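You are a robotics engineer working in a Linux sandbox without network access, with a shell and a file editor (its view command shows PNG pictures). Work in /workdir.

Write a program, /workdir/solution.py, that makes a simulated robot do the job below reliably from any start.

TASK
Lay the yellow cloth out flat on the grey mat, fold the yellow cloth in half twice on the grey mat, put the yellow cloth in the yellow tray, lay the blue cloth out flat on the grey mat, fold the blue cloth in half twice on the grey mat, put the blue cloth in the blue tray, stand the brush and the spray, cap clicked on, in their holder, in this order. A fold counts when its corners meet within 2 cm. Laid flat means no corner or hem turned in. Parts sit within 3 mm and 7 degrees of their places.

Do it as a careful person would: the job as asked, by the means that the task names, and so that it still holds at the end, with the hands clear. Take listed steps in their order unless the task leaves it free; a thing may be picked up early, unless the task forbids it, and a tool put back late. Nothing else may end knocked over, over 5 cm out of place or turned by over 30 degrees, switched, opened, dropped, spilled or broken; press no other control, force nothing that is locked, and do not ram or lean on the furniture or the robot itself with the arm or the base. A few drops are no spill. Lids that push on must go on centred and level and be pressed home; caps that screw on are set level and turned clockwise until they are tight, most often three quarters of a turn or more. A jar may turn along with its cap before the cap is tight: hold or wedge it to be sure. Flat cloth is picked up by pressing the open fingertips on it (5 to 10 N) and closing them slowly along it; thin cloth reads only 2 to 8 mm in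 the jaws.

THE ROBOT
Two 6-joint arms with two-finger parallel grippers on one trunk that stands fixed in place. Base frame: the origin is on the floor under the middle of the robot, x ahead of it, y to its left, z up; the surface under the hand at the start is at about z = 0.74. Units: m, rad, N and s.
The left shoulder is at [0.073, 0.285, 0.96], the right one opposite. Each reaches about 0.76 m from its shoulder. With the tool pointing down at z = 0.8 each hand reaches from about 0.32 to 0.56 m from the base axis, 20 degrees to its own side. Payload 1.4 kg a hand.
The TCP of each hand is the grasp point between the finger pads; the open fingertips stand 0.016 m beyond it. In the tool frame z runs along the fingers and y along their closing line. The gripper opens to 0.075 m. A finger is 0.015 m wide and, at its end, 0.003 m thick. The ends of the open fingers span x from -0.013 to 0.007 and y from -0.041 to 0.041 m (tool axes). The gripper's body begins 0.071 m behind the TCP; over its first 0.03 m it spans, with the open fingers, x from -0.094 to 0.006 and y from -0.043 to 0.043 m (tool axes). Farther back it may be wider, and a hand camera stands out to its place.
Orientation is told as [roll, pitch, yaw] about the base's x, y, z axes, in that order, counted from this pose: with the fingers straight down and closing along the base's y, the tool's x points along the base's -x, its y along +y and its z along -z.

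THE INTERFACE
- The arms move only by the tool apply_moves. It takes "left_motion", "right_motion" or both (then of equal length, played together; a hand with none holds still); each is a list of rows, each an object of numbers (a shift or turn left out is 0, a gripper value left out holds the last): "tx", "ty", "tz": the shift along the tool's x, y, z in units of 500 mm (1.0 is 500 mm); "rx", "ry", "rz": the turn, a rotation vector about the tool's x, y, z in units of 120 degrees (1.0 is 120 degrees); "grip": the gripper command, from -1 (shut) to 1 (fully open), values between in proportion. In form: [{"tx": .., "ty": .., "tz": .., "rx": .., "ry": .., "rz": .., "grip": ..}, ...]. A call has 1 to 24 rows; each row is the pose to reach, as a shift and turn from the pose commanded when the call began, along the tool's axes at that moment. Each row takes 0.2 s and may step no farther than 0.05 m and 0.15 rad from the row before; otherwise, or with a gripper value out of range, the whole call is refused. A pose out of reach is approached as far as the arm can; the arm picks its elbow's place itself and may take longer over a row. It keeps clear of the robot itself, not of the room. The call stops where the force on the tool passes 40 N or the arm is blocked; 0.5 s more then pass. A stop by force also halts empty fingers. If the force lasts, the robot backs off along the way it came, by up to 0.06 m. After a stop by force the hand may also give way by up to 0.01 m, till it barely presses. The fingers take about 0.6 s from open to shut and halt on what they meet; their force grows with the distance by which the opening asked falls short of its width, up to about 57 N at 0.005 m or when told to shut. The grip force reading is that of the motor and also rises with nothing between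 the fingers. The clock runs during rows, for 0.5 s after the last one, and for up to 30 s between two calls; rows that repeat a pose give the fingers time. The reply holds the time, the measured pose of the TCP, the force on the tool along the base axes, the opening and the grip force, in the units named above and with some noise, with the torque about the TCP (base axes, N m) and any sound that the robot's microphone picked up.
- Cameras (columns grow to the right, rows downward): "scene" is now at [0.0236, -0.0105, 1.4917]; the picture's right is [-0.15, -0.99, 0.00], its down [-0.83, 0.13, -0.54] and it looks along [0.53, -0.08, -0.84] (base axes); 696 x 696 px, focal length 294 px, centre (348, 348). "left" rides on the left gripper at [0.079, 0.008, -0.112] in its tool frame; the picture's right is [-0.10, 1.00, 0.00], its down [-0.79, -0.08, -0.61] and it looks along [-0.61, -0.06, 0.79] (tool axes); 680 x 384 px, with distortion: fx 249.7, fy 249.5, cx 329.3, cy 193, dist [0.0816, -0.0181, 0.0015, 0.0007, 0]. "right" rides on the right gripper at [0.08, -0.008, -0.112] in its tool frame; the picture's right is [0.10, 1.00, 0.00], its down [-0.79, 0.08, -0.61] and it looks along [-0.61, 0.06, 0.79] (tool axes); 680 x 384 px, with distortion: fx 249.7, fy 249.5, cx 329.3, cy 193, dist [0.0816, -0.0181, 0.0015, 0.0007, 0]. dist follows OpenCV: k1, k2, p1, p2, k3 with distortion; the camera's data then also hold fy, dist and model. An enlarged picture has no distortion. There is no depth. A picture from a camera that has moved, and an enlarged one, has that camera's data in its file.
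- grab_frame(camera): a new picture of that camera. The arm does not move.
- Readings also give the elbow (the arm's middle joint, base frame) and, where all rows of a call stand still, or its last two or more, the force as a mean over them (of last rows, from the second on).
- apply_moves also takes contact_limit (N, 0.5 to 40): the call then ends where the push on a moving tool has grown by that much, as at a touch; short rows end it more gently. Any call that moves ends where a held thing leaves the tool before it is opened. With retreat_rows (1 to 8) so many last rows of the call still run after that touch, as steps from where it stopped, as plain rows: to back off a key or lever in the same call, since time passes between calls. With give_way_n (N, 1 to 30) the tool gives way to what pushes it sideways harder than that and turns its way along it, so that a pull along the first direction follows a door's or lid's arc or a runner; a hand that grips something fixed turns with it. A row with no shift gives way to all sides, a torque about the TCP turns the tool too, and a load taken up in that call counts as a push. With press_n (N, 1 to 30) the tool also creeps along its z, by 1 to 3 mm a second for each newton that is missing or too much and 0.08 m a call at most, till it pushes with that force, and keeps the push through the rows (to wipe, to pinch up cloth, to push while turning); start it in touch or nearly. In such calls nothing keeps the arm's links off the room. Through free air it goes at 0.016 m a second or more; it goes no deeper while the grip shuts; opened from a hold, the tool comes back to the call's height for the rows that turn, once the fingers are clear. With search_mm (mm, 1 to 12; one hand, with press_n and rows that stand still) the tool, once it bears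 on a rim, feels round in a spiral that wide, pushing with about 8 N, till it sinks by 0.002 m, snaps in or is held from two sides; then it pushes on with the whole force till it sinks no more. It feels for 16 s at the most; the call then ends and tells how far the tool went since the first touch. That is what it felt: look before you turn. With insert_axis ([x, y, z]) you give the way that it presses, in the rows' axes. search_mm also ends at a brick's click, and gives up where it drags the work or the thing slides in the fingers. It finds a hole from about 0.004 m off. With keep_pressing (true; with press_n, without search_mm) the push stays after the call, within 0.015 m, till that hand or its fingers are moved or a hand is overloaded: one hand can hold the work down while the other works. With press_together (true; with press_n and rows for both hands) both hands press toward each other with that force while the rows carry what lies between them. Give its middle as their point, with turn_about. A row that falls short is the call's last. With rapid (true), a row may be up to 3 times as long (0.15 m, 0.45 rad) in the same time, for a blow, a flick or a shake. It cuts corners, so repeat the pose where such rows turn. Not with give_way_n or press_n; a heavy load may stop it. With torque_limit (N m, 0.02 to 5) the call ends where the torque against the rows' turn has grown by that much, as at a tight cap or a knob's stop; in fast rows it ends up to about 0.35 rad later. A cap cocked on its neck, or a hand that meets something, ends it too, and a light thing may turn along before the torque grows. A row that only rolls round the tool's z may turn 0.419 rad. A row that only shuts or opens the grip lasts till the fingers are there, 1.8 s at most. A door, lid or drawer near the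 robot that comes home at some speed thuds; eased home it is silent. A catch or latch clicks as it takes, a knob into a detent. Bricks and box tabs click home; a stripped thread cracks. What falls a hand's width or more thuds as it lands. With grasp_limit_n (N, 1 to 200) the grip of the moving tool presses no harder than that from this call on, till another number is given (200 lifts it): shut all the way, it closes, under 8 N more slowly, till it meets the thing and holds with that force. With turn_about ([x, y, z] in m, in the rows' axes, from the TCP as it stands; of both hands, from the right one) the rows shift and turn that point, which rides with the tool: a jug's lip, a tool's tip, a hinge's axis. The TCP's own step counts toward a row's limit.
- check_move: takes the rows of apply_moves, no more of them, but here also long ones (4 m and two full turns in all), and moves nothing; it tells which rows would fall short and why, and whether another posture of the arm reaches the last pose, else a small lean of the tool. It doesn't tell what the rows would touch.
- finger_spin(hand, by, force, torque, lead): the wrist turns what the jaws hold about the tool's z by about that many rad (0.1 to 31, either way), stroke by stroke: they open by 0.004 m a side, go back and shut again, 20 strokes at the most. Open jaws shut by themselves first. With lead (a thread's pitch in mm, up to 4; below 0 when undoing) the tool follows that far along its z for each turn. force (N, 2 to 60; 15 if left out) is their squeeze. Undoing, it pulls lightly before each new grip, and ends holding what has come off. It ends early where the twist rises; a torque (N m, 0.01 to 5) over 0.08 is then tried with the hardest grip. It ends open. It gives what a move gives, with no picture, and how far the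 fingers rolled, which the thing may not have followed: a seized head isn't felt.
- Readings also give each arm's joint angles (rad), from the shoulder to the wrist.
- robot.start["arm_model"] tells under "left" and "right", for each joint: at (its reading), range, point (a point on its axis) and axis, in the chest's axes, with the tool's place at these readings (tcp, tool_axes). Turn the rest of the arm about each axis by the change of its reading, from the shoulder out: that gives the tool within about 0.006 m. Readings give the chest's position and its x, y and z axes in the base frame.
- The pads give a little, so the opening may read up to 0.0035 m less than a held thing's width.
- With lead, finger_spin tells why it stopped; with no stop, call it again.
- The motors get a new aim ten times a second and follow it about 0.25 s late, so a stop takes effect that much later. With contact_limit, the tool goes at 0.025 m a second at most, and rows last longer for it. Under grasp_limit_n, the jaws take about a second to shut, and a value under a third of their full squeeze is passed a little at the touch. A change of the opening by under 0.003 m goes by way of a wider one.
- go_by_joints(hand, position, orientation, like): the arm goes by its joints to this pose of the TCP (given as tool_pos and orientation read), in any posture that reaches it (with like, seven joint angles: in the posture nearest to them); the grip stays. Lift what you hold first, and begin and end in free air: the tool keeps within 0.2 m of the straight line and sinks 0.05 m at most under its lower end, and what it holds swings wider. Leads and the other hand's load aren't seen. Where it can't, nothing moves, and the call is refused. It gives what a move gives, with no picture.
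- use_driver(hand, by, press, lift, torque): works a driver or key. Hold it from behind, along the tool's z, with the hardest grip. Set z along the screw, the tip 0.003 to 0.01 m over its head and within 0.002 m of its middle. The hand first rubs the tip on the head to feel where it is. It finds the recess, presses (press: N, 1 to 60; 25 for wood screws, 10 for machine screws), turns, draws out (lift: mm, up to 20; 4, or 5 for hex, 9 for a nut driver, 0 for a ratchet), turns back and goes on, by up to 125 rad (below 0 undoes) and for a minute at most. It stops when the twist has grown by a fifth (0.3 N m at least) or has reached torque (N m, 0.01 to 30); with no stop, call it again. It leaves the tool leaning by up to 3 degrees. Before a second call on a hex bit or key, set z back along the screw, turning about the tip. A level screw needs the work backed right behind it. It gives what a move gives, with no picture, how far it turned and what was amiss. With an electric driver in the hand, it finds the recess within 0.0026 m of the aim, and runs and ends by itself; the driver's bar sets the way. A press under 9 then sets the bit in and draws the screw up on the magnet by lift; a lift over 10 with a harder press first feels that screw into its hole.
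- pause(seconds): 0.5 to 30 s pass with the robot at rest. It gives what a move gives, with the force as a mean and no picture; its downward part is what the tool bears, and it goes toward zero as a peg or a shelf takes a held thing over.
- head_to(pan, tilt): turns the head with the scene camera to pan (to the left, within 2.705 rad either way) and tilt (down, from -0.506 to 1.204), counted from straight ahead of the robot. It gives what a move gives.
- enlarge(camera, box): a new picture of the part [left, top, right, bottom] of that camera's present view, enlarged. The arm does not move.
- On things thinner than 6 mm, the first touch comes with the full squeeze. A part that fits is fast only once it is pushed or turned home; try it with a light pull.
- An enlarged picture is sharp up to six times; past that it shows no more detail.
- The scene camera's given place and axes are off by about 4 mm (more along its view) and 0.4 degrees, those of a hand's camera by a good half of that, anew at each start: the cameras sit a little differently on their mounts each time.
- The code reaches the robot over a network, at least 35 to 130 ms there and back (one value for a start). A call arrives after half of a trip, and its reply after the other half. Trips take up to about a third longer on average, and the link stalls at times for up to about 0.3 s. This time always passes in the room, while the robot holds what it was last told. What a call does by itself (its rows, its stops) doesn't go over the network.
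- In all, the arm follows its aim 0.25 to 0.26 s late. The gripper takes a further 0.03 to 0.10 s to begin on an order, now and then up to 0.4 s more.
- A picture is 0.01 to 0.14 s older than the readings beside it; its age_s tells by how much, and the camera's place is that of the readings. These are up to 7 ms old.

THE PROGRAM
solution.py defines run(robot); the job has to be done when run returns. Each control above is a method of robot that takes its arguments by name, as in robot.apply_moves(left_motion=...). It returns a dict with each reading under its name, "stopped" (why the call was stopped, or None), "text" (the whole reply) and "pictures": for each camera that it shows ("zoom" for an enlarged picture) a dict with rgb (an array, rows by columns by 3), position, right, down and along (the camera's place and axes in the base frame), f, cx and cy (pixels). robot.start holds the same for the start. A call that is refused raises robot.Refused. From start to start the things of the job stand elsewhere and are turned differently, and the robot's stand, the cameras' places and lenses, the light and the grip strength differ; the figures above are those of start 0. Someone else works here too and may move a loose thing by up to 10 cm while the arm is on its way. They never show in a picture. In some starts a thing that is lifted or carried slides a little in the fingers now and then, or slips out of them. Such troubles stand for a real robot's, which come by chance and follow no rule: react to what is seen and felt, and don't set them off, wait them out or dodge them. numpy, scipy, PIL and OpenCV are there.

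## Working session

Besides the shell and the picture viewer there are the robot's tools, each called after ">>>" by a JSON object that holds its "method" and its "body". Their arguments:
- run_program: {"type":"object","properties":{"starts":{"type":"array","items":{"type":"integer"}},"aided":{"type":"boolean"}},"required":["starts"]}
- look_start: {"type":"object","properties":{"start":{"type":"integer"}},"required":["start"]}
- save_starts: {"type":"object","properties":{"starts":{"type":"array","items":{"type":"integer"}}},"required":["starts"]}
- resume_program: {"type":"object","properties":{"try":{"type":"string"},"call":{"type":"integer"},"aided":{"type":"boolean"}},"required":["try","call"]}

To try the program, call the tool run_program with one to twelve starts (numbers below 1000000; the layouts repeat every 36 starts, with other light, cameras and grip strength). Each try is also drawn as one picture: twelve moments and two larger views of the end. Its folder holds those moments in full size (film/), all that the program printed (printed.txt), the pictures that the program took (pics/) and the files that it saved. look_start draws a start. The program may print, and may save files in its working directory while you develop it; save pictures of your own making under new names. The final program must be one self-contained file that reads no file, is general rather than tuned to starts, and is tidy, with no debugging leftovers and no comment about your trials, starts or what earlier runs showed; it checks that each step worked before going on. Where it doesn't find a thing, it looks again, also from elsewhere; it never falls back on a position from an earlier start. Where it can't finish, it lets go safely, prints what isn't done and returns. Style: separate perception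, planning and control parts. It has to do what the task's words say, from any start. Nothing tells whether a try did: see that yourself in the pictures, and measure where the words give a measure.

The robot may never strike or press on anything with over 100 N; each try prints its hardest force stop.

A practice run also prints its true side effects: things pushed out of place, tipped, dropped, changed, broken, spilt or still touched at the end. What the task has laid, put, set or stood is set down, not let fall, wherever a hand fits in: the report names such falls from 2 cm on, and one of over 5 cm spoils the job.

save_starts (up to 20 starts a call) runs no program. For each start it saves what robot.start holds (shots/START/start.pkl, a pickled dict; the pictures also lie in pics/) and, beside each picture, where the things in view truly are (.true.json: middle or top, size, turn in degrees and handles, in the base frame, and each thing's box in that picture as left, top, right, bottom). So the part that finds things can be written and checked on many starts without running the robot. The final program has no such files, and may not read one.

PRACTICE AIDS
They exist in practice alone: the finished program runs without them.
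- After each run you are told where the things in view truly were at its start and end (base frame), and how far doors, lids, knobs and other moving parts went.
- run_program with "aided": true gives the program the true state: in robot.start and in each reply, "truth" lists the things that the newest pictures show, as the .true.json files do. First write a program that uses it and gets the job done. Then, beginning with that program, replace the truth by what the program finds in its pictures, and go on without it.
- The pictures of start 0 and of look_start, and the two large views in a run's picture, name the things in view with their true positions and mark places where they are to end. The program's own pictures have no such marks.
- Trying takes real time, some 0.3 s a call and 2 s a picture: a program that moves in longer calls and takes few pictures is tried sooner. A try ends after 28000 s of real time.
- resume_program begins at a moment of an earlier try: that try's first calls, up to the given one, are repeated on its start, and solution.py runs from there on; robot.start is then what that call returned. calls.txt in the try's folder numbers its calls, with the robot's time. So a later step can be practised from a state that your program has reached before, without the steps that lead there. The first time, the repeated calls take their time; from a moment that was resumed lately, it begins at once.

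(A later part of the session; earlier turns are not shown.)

```bash
cd /workdir && wc -l src/*.py dev/*.py && cat src/00_head.py src/10_geometry.py
```

```text
    24 src/00_head.py
   252 src/10_geometry.py
   167 src/20_calib.py
   209 src/30_cloth.py
   185 src/40_plan.py
   200 src/45_clothplan.py
   180 src/50_control.py
    48 src/60_setup.py
  1306 dev/S.py
    26 dev/body.py
    61 dev/cal0.py
    40 dev/cal1.py
    13 dev/cal2.py
    32 dev/cal3.py
    13 dev/corners.py
    41 dev/dbg.py
     7 dev/dry.py
    10 dev/e1.py
    32 dev/e2.py
    13 dev/e3.py
    46 dev/e4.py
    37 dev/e5.py
    73 dev/e6.py
    69 dev/e7.py
    94 dev/e8.py
    20 dev/fake.py
   126 dev/lib0.py
    50 dev/meet.py
    11 dev/meet2.py
    15 dev/mont.py
    18 dev/p1.py
    17 dev/prof.py
    12 dev/seq.py
     9 dev/t1.py
    19 dev/tips.py
    88 dev/xlib.py
    11 dev/zoom.py
  3574 total
"""Fold two cloths into their trays, then stand the brush and the capped spray in their holder.

Parts: geometry and models, perception, planning, control, and the job itself.
Lengths are in metres, in a frame in which the mat lies level at TABLE.
"""
import itertools
from dataclasses import dataclass

import cv2
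import numpy as np
from scipy import ndimage
from scipy.optimize import least_squares
from scipy.spatial.transform import Rotation

HANDS = ("left", "right")
SIDE = {"left": 1.0, "right": -1.0}
TABLE = 0.74
MAT_HALF = 0.17
UP = np.array([0.0, 0.0, 1.0])


class Failed(Exception):
    """A step did not work and has no further remedy."""


# ----------------------------------------------------------------------------
# Geometry and models
# ----------------------------------------------------------------------------

POINTING_DOWN = np.diag([-1.0, 1.0, -1.0])
TIP = np.array([0.0, 0.0, 0.016])
FULL_OPENING = 0.075


def mirrored_balls(*rows):
    """Rows of balls (x, y, z, radius in the tool's axes) from a first to a last, on both sides of the hand."""
    return np.vstack([np.linspace(*row) * [1, side, 1, 1] for side in (-1, 1) for row in rows])


FINGER_BALLS = mirrored_balls(([0.0, 0.004, 0.01, 0.006], [-0.025, 0.012, -0.06, 0.021], 5))
HAND_BALLS = mirrored_balls(
    ([-0.092, 0.051, -0.088, 0.012], [0.006, 0.071, -0.088, 0.012], 5),  # body
    ([-0.092, 0.017, -0.088, 0.012], [0.006, 0.024, -0.088, 0.012], 3),
    ([0.079, 0.004, -0.112, 0.018], [0.0, 0.0, -0.15, 0.011], 4),  # camera
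    ([-0.044, 0.0, -0.12, 0.035], [-0.044, 0.0, -0.145, 0.04], 2))  # barrel


def rot(vector):
    return cv2.Rodrigues(np.asarray(vector, float))[0]


def rot_vector(matrix):
    return Rotation.from_matrix(matrix).as_rotvec()


def unit(vector):
    vector = np.asarray(vector, float)
    return vector / max(np.linalg.norm(vector), 1e-12)


def norm(vector):
    return float(np.linalg.norm(vector))


def heading(vector):
    return float(np.arctan2(vector[1], vector[0]))


def along(angle):
    return np.array([np.cos(angle), np.sin(angle)])


def left_of(vector):
    return np.array([-vector[1], vector[0]])


def wrap(angle, period=2 * np.pi):
    return (angle + period / 2) % period - period / 2


def turned(vector, angle):
    return np.asarray(vector, float) @ rot([0, 0, angle])[:2, :2].T


def at(xy, height=0.0):
    """The point that lies so high above the table."""
    return np.array([xy[0], xy[1], TABLE + height])


def tool_axes(yaw, lean=0.0):
    """Fingers down, leaning forward along yaw, with a level closing line."""
    return rot([0, 0, yaw]) @ rot([0, -lean, 0]) @ POINTING_DOWN


@dataclass
class Pose:
    p: np.ndarray
    R: np.ndarray

    def moved(self, shift):
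        return Pose(self.p + shift, self.R)

    def led(self, lead):
        """This pose shifted and turned by a lead that is given in the base's axes."""
        return Pose(self.p + lead.p, lead.R @ self.R)

    def towards(self, other, share):
        turn = rot_vector(self.R.T @ other.R)
        return Pose(self.p + share * (other.p - self.p), self.R @ rot(share * turn))

    @property
    def tip(self):
        return self.p + self.R @ TIP


def tip_pose(point, axes):
    """The tool pose that has the fingertips at this point."""
    return Pose(np.asarray(point, float) - axes @ TIP, axes)


class Arm:
    """Kinematics of one arm, and the errors between its readings and its true pose."""

    UPPER, FORE, DROP = 0.264, np.array([0.245, 0.0, 0.06]), 0.074
    WRIST_TO_TCP = np.array([0.044, 0.0, 0.1664])
    LOW = np.array([-2.583, -1.535, 0.66, -1.535, 0.035, -2.059])
    HIGH = np.array([3.019, 2.059, 2.95, 1.535, 3.106, 2.059])

    STIFFNESS = np.array([70.0, 70.0, 70.0, 14.0, 12.0, 10.0])

    def __init__(self, hand):
        self.side = SIDE[hand]
        self.base = np.array([0.06, 0.3 * self.side, 0.96])
        self.errors = np.zeros(18)  # joints, base turn, base shift, camera turn, camera shift

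    def chain(self, q):
        """Tool pose and the joints' places for these joint angles."""
        R = rot([0, 0, -self.side * q[0]])
        shoulder = self.base + R @ [0.02, 0, 0]
        R = R @ rot([0, q[1], 0])
        elbow = shoulder + R @ [0, 0, self.UPPER]
        R = R @ rot([0, q[2] - np.pi / 2, 0])
        forearm_end = elbow + R @ self.FORE
        R = R @ rot([0, q[3] - np.pi / 2, 0])
        wrist = forearm_end + R @ [0, 0, -self.DROP]
        R = R @ rot([self.side * (q[4] - np.pi / 2), 0, 0]) @ rot([0, 0, self.side * q[5]]) @ POINTING_DOWN
        return Pose(wrist + R @ self.WRIST_TO_TCP, R), np.array([shoulder, elbow, forearm_end, wrist])

    def joints(self, pose):
        """Joint angles for a pose; the arm is stretched out toward one beyond its length."""
        wrist = pose.p - pose.R @ self.WRIST_TO_TCP - self.base
        azimuth = heading(wrist)
        M = rot([0, 0, -azimuth]) @ pose.R @ POINTING_DOWN
        pitch, sway, roll = np.arctan2(M[0, 2], M[2, 2]), -np.arcsin(M[1, 2]), np.arctan2(M[1, 0], M[1, 1])
        r = norm(wrist[:2]) - 0.02 + self.DROP * np.sin(pitch)
        z = wrist[2] + self.DROP * np.cos(pitch)
        upper, fore, span = self.UPPER, norm(self.FORE), np.hypot(r, z)
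        span = float(np.clip(span, upper - fore + 1e-6, upper + fore - 1e-6))
        q2 = np.pi / 2 - np.arctan2(z, r) - np.arccos((upper ** 2 + span ** 2 - fore ** 2) / (2 * upper * span))
        q3 = np.arccos((span ** 2 - upper ** 2 - fore ** 2) / (2 * upper * fore)) + np.arctan2(self.FORE[2], self.FORE[0])
        return np.array([-self.side * azimuth, q2, q3, pitch - q2 - q3 + np.pi,
                         np.pi / 2 + self.side * sway, self.side * roll])

    def margin(self, pose):
        """How far (rad) the nearest joint is from its end; negative out of reach."""
        q = self.joints(pose) - self.errors[:6]
        return float(min((q - self.LOW).min(), (self.HIGH - q).min()))

    def _offset(self, pose, change):
        """The pose that the arm takes when its joints turn on by so much."""
        q = self.joints(pose)
        turned = self.chain(q + change)[0]
        return Pose(pose.p + turned.p - self.chain(q)[0].p, turned.R)

    def give(self, pose, force):
        """How far the command must lead the tool for the soft joints to push with this force."""
        q = self.joints(pose)
        here = self.chain(q)[0]
        levers = np.array([self.chain(q + step)[0].p - here.p for step in 1e-5 * np.eye(6)]) / 1e-5
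        ahead = self.chain(q + levers @ force / self.STIFFNESS)[0]
        return Pose(ahead.p - here.p, ahead.R @ here.R.T)

    def balls(self, pose, opening=0.04):
        """Middles and radii of balls that stand for the fingers, the hand and the forearm."""
        _, elbow, forearm_end, wrist = self.chain(self.joints(pose))[1]
        arm = [[*wrist, 0.05], [*(wrist + forearm_end) / 2, 0.063], [*forearm_end, 0.062],
               *([*(forearm_end + share * (elbow - forearm_end)), 0.045] for share in (0.2, 0.4, 0.6, 0.8, 1.0))]
        hand = np.vstack([FINGER_BALLS + np.sign(FINGER_BALLS) * [0, opening / 2, 0, 0], HAND_BALLS])
        return np.vstack([np.c_[pose.p + hand[:, :3] @ pose.R.T, hand[:, 3]], arm])

    def true_pose(self, reading, errors=None):
        errors = self.errors if errors is None else errors
        pose = self._offset(reading, errors[:6])
        turn = rot(errors[6:9])
        return Pose(self.base + errors[9:12] + turn @ (pose.p - self.base), turn @ pose.R)

    def reading_for(self, pose):
        """The reading at which the tool truly has this pose."""
        turn = rot(self.errors[6:9]).T
        pose = Pose(self.base + turn @ (pose.p - self.base - self.errors[9:12]), turn @ pose.R)
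        return self._offset(pose, -self.errors[:6])

    def true_camera(self, reading, camera, errors=None):
        """The hand camera's true pose, from the tool's reading and the camera's told pose."""
        errors = self.errors if errors is None else errors
        tool = self.true_pose(reading, errors)
        place = reading.R.T @ (camera.p - reading.p) + errors[15:18]
        return Pose(tool.p + tool.R @ place, tool.R @ rot(errors[12:15]) @ reading.R.T @ camera.R)


def clearance(balls, others):
    return float((np.linalg.norm(balls[:, None, :3] - others[:, :3], axis=-1) - balls[:, 3:] - others[:, 3]).min())


class View:
    """A picture with its camera."""

    def __init__(self, picture):
        self.rgb = np.asarray(picture["rgb"])
        self.told = Pose(np.array(picture["position"], float),
                         Rotation.from_matrix(np.stack([picture[k] for k in ("right", "down", "along")], 1)).as_matrix())
        self.pose = self.told
        self.focal = np.array([picture["f"], picture.get("fy", picture["f"])], float)
        self.centre = np.array([picture["cx"], picture["cy"]], float)
        self.dist = np.array(picture.get("dist", np.zeros(5)), float)

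    def project(self, points, pose=None):
        pose = pose or self.pose
        local = (np.asarray(points, float) - pose.p) @ pose.R
        depth = np.maximum(local[..., 2], 1e-3)
        x, y = local[..., 0] / depth, local[..., 1] / depth
        if self.dist.any():
            k1, k2, p1, p2 = self.dist[:4]
            r2 = np.minimum(x * x + y * y, 3.0)
            gain = 1 + k1 * r2 + k2 * r2 * r2
            x, y = (x * gain + 2 * p1 * x * y + p2 * (r2 + 2 * x * x),
                    y * gain + 2 * p2 * x * y + p1 * (r2 + 2 * y * y))
        return np.stack([x, y], -1) * self.focal + self.centre

    def rays(self, pixels):
        flat = (np.asarray(pixels, float).reshape(-1, 1, 2) - self.centre) / self.focal
        flat = cv2.undistortPoints(flat, np.eye(3), self.dist).reshape(-1, 2)
        return (np.c_[flat, np.ones(len(flat))] @ self.pose.R.T).reshape(np.shape(pixels)[:-1] + (3,))

    def on_level(self, pixels, height=0.0):
        """Where these pixels' rays meet the level so high above the table."""
        rays = self.rays(pixels)
        return self.pose.p + rays * ((TABLE + height - self.pose.p[2]) / rays[..., 2:])

    def sample(self, image, points):
        pixels = self.project(points).astype(np.float32)
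        return cv2.remap(image, pixels[..., 0], pixels[..., 1], cv2.INTER_LINEAR)


class Grid:
    """A raster over the table, seen from above with the far side at the top."""

    def __init__(self, middle, half, step):
        self.step = step
        self.shape = tuple(int(round(2 * h / step)) + 1 for h in np.broadcast_to(half, 2))
        self.origin = np.asarray(middle, float)[:2] + (np.array(self.shape) - 1) / 2 * step

    def place(self, pixels):
        return self.origin - np.asarray(pixels, float)[..., ::-1] * self.step

    def pixel(self, places):
        return ((self.origin - np.asarray(places, float)[..., :2]) / self.step)[..., ::-1]

    def points(self, height=0.0):
        rows, columns = np.indices(self.shape)
        return np.dstack([self.place(np.dstack([columns, rows])), np.full(self.shape, TABLE + height)])

    def look_up(self, image, places):
        pixels = self.pixel(places)
        return ndimage.map_coordinates(image.astype(np.float32), [pixels[..., 1], pixels[..., 0]], order=1)
```

```bash
cd /workdir && cat src/50_control.py src/60_setup.py
```

```text
# ----------------------------------------------------------------------------
# Control: moves, cameras and touches
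# ----------------------------------------------------------------------------

ROW_TIME, MAX_ROWS = 0.2, 24


def grip_value(opening):
    return float(np.clip(2 * opening / FULL_OPENING - 1, -1, 1))


class Motion:
    """Moves the hands between true poses, keeping track of what is commanded."""

    def __init__(self, robot):
        self.robot = robot
        self.reply = robot.start
        self.arms = {hand: Arm(hand) for hand in HANDS}
        self.command = {hand: self.reading(hand) for hand in HANDS}
        self.opening = {hand: FULL_OPENING if self.width(hand) > 0.07 else self.width(hand) for hand in HANDS}

    def call(self, name, **arguments):
        reply = getattr(self.robot, name)(**arguments)
        if "left_tool_pos" in reply:
            self.reply = reply
        return reply

    def reading(self, hand):
        turn = Rotation.from_euler("xyz", self.reply[hand + "_orientation"]).as_matrix()
        return Pose(np.array(self.reply[hand + "_tool_pos"], float), turn @ POINTING_DOWN)

    def pose(self, hand):
        return self.arms[hand].true_pose(self.reading(hand))

    def width(self, hand):
        return self.reply[hand + "_gripper_width"]

    def force(self, hand):
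        return np.array(self.reply[hand + "_force"], float)

    def _rows(self, hand, steps):
        start, rows = self.command[hand], []
        for pose, opening in steps:
            shift = start.R.T @ (pose.p - start.p) / 0.5
            turn = rot_vector(start.R.T @ pose.R) / np.radians(120)
            values = map(float, (*shift, *turn, grip_value(opening)))
            rows.append(dict(zip(("tx", "ty", "tz", "rx", "ry", "rz", "grip"), values)))
        return rows

    def play(self, steps, **options):
        """Run rows of (commanded pose, opening) per hand. Returns why they ended early, or None."""
        count = max(map(len, steps.values()))
        steps = {hand: rows + rows[-1:] * (count - len(rows)) for hand, rows in steps.items()}
        for first in range(0, count, MAX_ROWS):
            part = {hand: rows[first:first + MAX_ROWS] for hand, rows in steps.items()}
            reply = self.call("apply_moves", **{hand + "_motion": self._rows(hand, rows)
                                                for hand, rows in part.items()}, **options)
            cut = reply["stopped"] or next((key for key in reply if "out of reach" in key), None)
            for hand, rows in part.items():
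                self.command[hand], self.opening[hand] = rows[-1]
                if cut or "press_n" in options:
                    self.command[hand] = self.reading(hand)
            if cut:
                return cut
        return None

    def steps(self, ways, speed, openings=None, leads=None):
        """Rows through the true poses in ways, all hands passing theirs together."""
        rows = {hand: [] for hand in ways}
        last = dict(self.command)
        for poses in zip(*ways.values()):
            goal = {hand: self.arms[hand].reading_for(pose) for hand, pose in zip(ways, poses)}
            goal = {hand: pose.led(leads[hand]) if leads else pose for hand, pose in goal.items()}
            count = max(max(norm(goal[hand].p - last[hand].p) / (speed * ROW_TIME),
                            norm(rot_vector(last[hand].R.T @ goal[hand].R)) / 0.14) for hand in ways)
            count = max(1, int(np.ceil(count)))
            for hand in ways:
                opening = (openings or {}).get(hand, self.opening[hand])
                rows[hand] += [(last[hand].towards(goal[hand], (k + 1) / count), opening) for k in range(count)]
            last.update(goal)
        return rows

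    def move(self, ways, speed=0.22, openings=None, leads=None, **options):
        return self.play(self.steps(ways, speed, openings, leads), **options)

    def travel(self, ways, openings=None):
        """Go through these true poses in free air, turning the joints evenly."""
        rows = {hand: [] for hand in ways}
        last = {hand: self.arms[hand].joints(self.command[hand]) for hand in ways}
        for poses in zip(*ways.values()):
            goal = {hand: self.arms[hand].joints(self.arms[hand].reading_for(pose)) for hand, pose in zip(ways, poses)}
            for count in itertools.count(1):
                part = {hand: [self.arms[hand].chain(q)[0] for q in np.linspace(last[hand], goal[hand], count + 1)]
                        for hand in ways}
                if all(norm(b.p - a.p) < 0.06 and norm(rot_vector(a.R.T @ b.R)) < 0.24
                       for way in part.values() for a, b in zip(way, way[1:])):
                    break
            for hand in ways:
                rows[hand] += [(pose, (openings or {}).get(hand, self.opening[hand])) for pose in part[hand][1:]]
            last = goal
        return self.play({hand: way + way[-1:] for hand, way in rows.items()}, rapid=True)

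    def lead(self, hand):
        """How far the command is ahead of the reading."""
        command, reading = self.command[hand], self.reading(hand)
        return Pose(command.p - reading.p, command.R @ reading.R.T)

    def press(self, poses, force):
        """From just above, press down at these true poses. Returns the leads that keep the push."""
        lags = {hand: self.lead(hand) for hand in poses}
        leads = {hand: lags[hand].led(self.arms[hand].give(pose, -force * UP)) for hand, pose in poses.items()}
        rows = self.steps({hand: [pose] for hand, pose in poses.items()}, 0.1, leads=lags)
        for hand, pose in poses.items():
            touch, opening = rows[hand][-1]
            push = self.arms[hand].reading_for(pose).led(leads[hand])
            count = int(max(norm(push.p - touch.p) / 0.04, norm(rot_vector(touch.R.T @ push.R)) / 0.12)) + 1
            rows[hand] += [(touch.towards(push, k / count), opening) for k in range(count + 1)]
        self.play(rows)
        return leads

    def settle(self, goals, reach=0.0015, turn=0.006, tries=4):
        """Push the commands on until the hands, which trail them, stand at these true poses."""
        goals = {hand: self.arms[hand].reading_for(pose) for hand, pose in goals.items()}
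        for _ in range(tries):
            steps = {}
            for hand, goal in goals.items():
                now, command = self.reading(hand), self.command[hand]
                shift, twist = goal.p - now.p, rot_vector(goal.R @ now.R.T)
                if norm(shift) > reach or norm(twist) > turn:
                    shift, twist = np.clip(shift, -0.02, 0.02), np.clip(twist, -0.06, 0.06)
                    steps[hand] = [(Pose(command.p + shift, rot(twist) @ command.R), self.opening[hand])]
            if not steps:
                return None
            cut = self.play(steps)
            if cut:
                return cut
        return None

    def grip(self, openings, rows=1, **options):
        """Take the jaws to these openings evenly, with the hands standing still."""
        return self.play({hand: [(self.command[hand], self.opening[hand] + (goal - self.opening[hand]) * (k + 1) / rows)
                                 for k in range(rows)] for hand, goal in openings.items()}, **options)


class Cameras:
    """Takes pictures and gives them their cameras' true poses."""

    def __init__(self, motion):
        self.motion = motion
        self.correction = Pose(np.zeros(3), np.eye(3))
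        self.wide = {}

    def _take(self, camera, name, **arguments):
        reply = self.motion.call(name, camera=camera, **arguments)
        view = View(next(iter(reply["pictures"].values())))
        if camera == "scene":
            view.pose = Pose(view.told.p + self.correction.p, self.correction.R @ view.told.R)
        else:
            view.pose = self.motion.arms[camera].true_camera(self.motion.reading(camera), view.told)
        return view

    def whole(self, camera):
        self.wide[camera] = self._take(camera, "grab_frame")
        return self.wide[camera]

    def enlarged(self, camera, box):
        return self._take(camera, "enlarge", box=[int(round(v)) for v in box])

    def scene(self, places, border=0.0, height=0.0):
        """An enlarged scene picture that holds these places on the table."""
        wide = self.wide["scene"]
        corners = [at(place + border * corner, z) for place in np.atleast_2d(places)
                   for corner in SQUARE for z in (0.0, height)]
        pixels = wide.project(corners)
        size = len(wide.rgb)
        half = float(np.clip(np.ptp(pixels, axis=0).max() / 2, size / 12, size / 2))
        middle = np.clip((pixels.min(0) + pixels.max(0)) / 2, half, size - half)
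        return self.enlarged("scene", [*(middle - half), *(middle + half)])


def sighting_poses(arm, mat):
    """Hand poses of varied posture from which the camera sees most of the mat."""
    wishes = [(-0.16, 0.08, 0.20, 0.1, 0.15), (-0.08, 0.07, 0.15, 1.3, 0.15), (-0.05, 0.10, 0.13, 0.7, 0.45),
              (-0.14, -0.04, 0.16, 0.0, 0.35), (-0.02, 0.00, 0.13, 1.0, 0.10), (-0.12, 0.02, 0.21, 0.6, 0.20),
              (-0.10, 0.13, 0.14, 0.9, 0.05)]
    poses = []
    for x, y, height, yaw, lean in wishes:
        point = at(mat.place([x, y * arm.side]), height)
        point[0] = max(point[0], 0.26)
        options = (Pose(point, tool_axes(-arm.side * yaw, lean + more)) for more in np.arange(0, 0.5, 0.05))
        poses += list(itertools.islice((pose for pose in options if arm.margin(pose) > 0.15), 1))
    return poses


def set_up(motion, cameras):
    """Clear the view, find the mat and calibrate the scene camera and both arms against it."""
    motion.move({hand: [parking_pose(hand)] for hand in HANDS}, openings=dict.fromkeys(HANDS, FULL_OPENING))
    for pan, tilt in ((-0.1, 1.0), (0.1, 0.9), (-0.3, 0.9)):
        motion.call("head_to", pan=pan, tilt=tilt)
        mat = find_mat(cameras.whole("scene"))
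        view = mat and cameras.scene(mat.middle, MAT_HALF + 0.04)
        fit = mat and fit_camera_to_mat(view, mat, (25, 12, 5, 3))
        if fit:
            break
    else:
        raise Failed("the mat was not found")
    shift = (view.told.p - fit[0].p) * [1, 1, 0]
    mat.middle = mat.middle + shift[:2]
    cameras.correction = Pose(fit[0].p + shift - view.told.p, fit[0].R @ view.told.R.T)
    cameras.wide["scene"].pose = fit[0].moved(shift)
    for hand in HANDS:
        arm, sightings = motion.arms[hand], []
        fingertips = fingertip_gaps(cameras.enlarged(hand, [250, 120, 420, 216]), motion.reading(hand),
                                    motion.width(hand))
        for pose in sighting_poses(arm, mat):
            motion.travel({hand: [pose]})
            view = cameras.whole(hand)
            fit = fit_camera_to_mat(view, mat, (32, 15, 6, 3), gripper_shadow(view))
            if fit:
                sightings.append(Sighting(motion.reading(hand), view.told, *fit))
                arm.errors = fit_arm_errors(arm, sightings, fingertips)
        DBG(hand, len(sightings), 'sightings, last err', fit and np.degrees(rot_vector(fit[0].R @ view.pose.R.T)).round(2), fit and ((fit[0].p - view.pose.p) * 1e3).round(1), bool(fingertips))
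        if len(sightings) < 3:
            raise Failed(f"the {hand} camera does not see the mat")
        motion.travel({hand: [parking_pose(hand)]})
    return mat
```

```bash
cd /workdir && cat src/40_plan.py
```

```text
# ----------------------------------------------------------------------------
# Planning: the room, and hand poses in it
# ----------------------------------------------------------------------------

JOINT_MARGIN, ARM_GAP, ROOM_GAP = 0.12, 0.014, 0.012
MOST_LEAN = 0.7
PINCH_OPENING = 0.04


class Room:
    """Both arms and what they must keep clear of."""

    PLATE = np.array([0.203, 0.447, 0.008])  # the plate under the arms: front edge, half width, half thickness
    PLATE_HEIGHT, ARM_FOOT = 0.88, 0.07
    LEFT_LIMIT = 0.475  # of the work space, from the mat's middle

    def __init__(self, arms, mat):
        self.arms, self.mat = arms, mat
        self.things = {}

    def gap(self, hand, pose, opening=PINCH_OPENING, ignore=()):
        """The least room between this arm and anything but the other arm."""
        arm = self.arms[hand]
        balls = arm.balls(pose, opening)
        x, y, z, radius = balls.T
        beyond = np.maximum(np.c_[x, abs(y), abs(z - self.PLATE_HEIGHT)] - self.PLATE, 0)
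        foot = np.hypot(np.hypot(x - arm.base[0], y - arm.base[1]), np.maximum(z - 1.0, 0)) - self.ARM_FOOT
        gaps = [(np.linalg.norm(beyond, axis=1) - radius).min(), (foot - radius).min(),
                (self.mat.middle[1] + self.LEFT_LIMIT - y - radius).min(),
                (z - radius - TABLE)[len(FINGER_BALLS):].min()]
        low = balls[z - radius < TABLE + 0.12]
        return min(gaps + [clearance(low, thing) for name, thing in self.things.items() if name not in ignore and len(low)])

    def allows(self, hand, *poses, **options):
        return all(self.arms[hand].margin(pose) > JOINT_MARGIN and self.gap(hand, pose, **options) > ROOM_GAP
                   for pose in poses)

    def apart(self, poses, least=ARM_GAP):
        return len(poses) < 2 or clearance(*(self.arms[hand].balls(poses[hand]) for hand in HANDS)) > least

    def swing_is_free(self, starts, ends):
        """Whether the arms can turn their joints evenly from these poses to those."""
        joints = {hand: np.linspace(self.arms[hand].joints(starts[hand]), self.arms[hand].joints(ends[hand]), 14)
                  for hand in ends}
        for k in range(12, 0, -1):
            poses = {hand: self.arms[hand].chain(joints[hand][k])[0] for hand in ends}
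            if not self.apart(poses, 0.01) or any(self.gap(hand, pose) < 0.006 for hand, pose in poses.items()):
                return False
        return True

    def way_in(self, poses):
        """Poses to pass between the parking places and these, or None."""
        parked = {hand: parking_pose(hand) for hand in poses}
        if self.swing_is_free(parked, poses):
            return []
        for rise, aside, ahead in itertools.product((0.07, 0.14, 0.2), (0.0, 0.05), (0.0, 0.05)):
            via = {hand: self.raised(hand, pose, [ahead, SIDE[hand] * aside, rise]) for hand, pose in poses.items()}
            if all(via.values()) and self.swing_is_free(via, poses) and self.swing_is_free(parked, via):
                return [via]
        return None

    def raised(self, hand, pose, shift):
        """The fingertips shifted so, with the hand tilted outward as far as the arm needs; or None."""
        outward = unit(pose.p[:2] - self.arms[hand].base[:2])
        poses = (tip_pose(pose.tip + shift, tilted(tilt * outward) @ pose.R) for tilt in np.arange(0, 0.9, 0.05))
        return next((pose for pose in poses if self.allows(hand, pose)), None)


def rim_balls(tray):
    return np.array([[*at(place, TRAY_RIM - 0.002), -0.003] for place in resampled(tray.place(SQUARE * TRAY_HALF), 0.012)])


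def column_balls(place, radius, height):
    return np.array([[*at(place, z), radius] for z in np.arange(height - radius / 2, 0, -radius)])


def parking_pose(hand):
    return Pose(np.array([0.33, 0.29 if hand == "left" else -0.34, 1.14]), tool_axes(0.0, 0.75))


def tilted(tilt):
    """The turn that makes downward fingers point toward tilt, by the angle that is its length."""
    return rot(np.r_[-left_of(tilt), 0.0])


@dataclass
class Pinch:
    """Where and how a hand sets its open fingertips on the table."""
    place: np.ndarray
    yaw: float
    lean: float
    opening: float = PINCH_OPENING
    anchor: float = 0.0  # 1 or -1: the finger on that side of the tool's y stays put as the jaws close
    roll: float = 0.0  # lifts the finger on the tool's +y side

    def pose(self, height=0.0, width=None):
        """The hand's pose, so high above the table, when the jaws have closed to this width."""
        closed = 0.0 if width is None else self.opening - width
        place = self.place + self.anchor * closed / 2 * left_of(along(self.yaw))
        axes = rot(np.r_[self.roll * along(self.yaw), 0.0]) @ tool_axes(self.yaw, self.lean)
        return tip_pose(at(place, height + 0.005 * abs(np.sin(self.lean))), axes)


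@dataclass
class Hold:
    """Where a hand holds cloth in the air; tilt is the level direction of its fingers, times the angle."""
    point: np.ndarray
    yaw: float
    tilt: np.ndarray

    def pose(self):
        return tip_pose(self.point, tilted(self.tilt) @ tool_axes(self.yaw))


def azimuth(room, hand, place):
    return heading(place[:2] - room.arms[hand].base[:2])


def own_turn(room, hand, place, yaw):
    """The same direction, counted within half a turn of the arm's own."""
    return azimuth(room, hand, place) + wrap(yaw - azimuth(room, hand, place))


def reachable_hold(room, hand, point, yaw, tilt=(0.0, 0.0)):
    """The hold nearest to the wished one that the arm can take, or None."""
    bearing = azimuth(room, hand, point)
    yaw = float(np.clip(yaw, bearing - 1.8, bearing + 1.8))
    for more in sorted(np.arange(-0.6, 1.3, 0.1), key=abs):
        hold = Hold(point, yaw, np.asarray(tilt) + more * along(bearing))
        if room.allows(hand, hold.pose()):
            return hold
    return None


def pair_of_holds(room, points, yaws, tilts):
    """Holds for both hands near the wished tilts, but leaning apart as far as it takes; or None."""
    across = unit(points["left"][:2] - points["right"][:2])
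    for spread, outward in sorted(itertools.product(np.arange(0.0, 0.9, 0.15), (0.0, 0.3, 0.6)), key=norm):
        holds = {hand: reachable_hold(room, hand, points[hand], yaws[hand], tilts[hand] - SIDE[hand] * spread * across
                                      + outward * along(azimuth(room, hand, points[hand]))) for hand in HANDS}
        if not all(holds.values()):
            return None
        if room.apart({hand: hold.pose() for hand, hold in holds.items()}):
            return holds
    return None


def leaning_pinches(room, hand, places, yaw, **options):
    """For each lean at which the hand can set its fingertips down at all these places, those pinches; best first."""
    leans = sorted(np.arange(-0.4, MOST_LEAN + 0.01, 0.1), key=lambda lean: abs(lean - 0.12))
    rows = ([Pinch(place, own_turn(room, hand, places[0], yaw), lean, **options) for place in places] for lean in leans)
    return [row for row in rows if room.allows(hand, *(pinch.pose() for pinch in row), row[-1].pose(0.04))]


def pinch_place(cloth, target, yaw, opening=PINCH_OPENING, inset=0.002):
    """The place nearest to the target at which both fingertips stand on the cloth, or None."""
    places = Grid(target, 0.05, 0.002).points()[..., :2].reshape(-1, 2)
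    feet = turned(SQUARE * [0.005, opening / 2 + 0.002], yaw)
    places = places[cloth.grid.look_up(cloth.depth, places[:, None] + feet).min(1) >= inset]
    return places[np.linalg.norm(places - target, axis=1).argmin()] if len(places) else None


def pinch_options(room, hand, cloth, target, yaws, yaw_cost, opening=PINCH_OPENING):
    """The pinches near a point of the cloth that the hand can take, each with its cost, the cheapest first."""
    options = []
    for yaw in yaws:
        place = pinch_place(cloth, target, yaw, opening)
        for pinch, in [] if place is None else leaning_pinches(room, hand, [place], yaw, opening=opening):
            options.append((yaw_cost(pinch.yaw) + 2 * (pinch.lean - 0.1) ** 2 + 20 * norm(place - target), pinch))
    return sorted(options, key=lambda option: option[0])


def pair_of_pinches(room, options, most=40):
    """The cheapest pair among both hands' options that the arms can get to, and its cost; or None."""
    balls = {hand: [room.arms[hand].balls(pinch.pose()) for _, pinch in options[hand][:most]] for hand in HANDS}
    pairs = sorted(itertools.product(*(range(len(balls[hand])) for hand in HANDS)),
                   key=lambda pair: options["left"][pair[0]][0] + options["right"][pair[1]][0])
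    apart = ((left, right) for left, right in pairs if clearance(balls["left"][left], balls["right"][right]) > ARM_GAP)
    for left, right in itertools.islice(apart, 6):
        chosen = {"left": options["left"][left], "right": options["right"][right]}
        if room.way_in({hand: pinch.pose(0.04) for hand, (_, pinch) in chosen.items()}) is not None:
            return sum(cost for cost, _ in chosen.values()), {hand: pinch for hand, (_, pinch) in chosen.items()}
    return None
```

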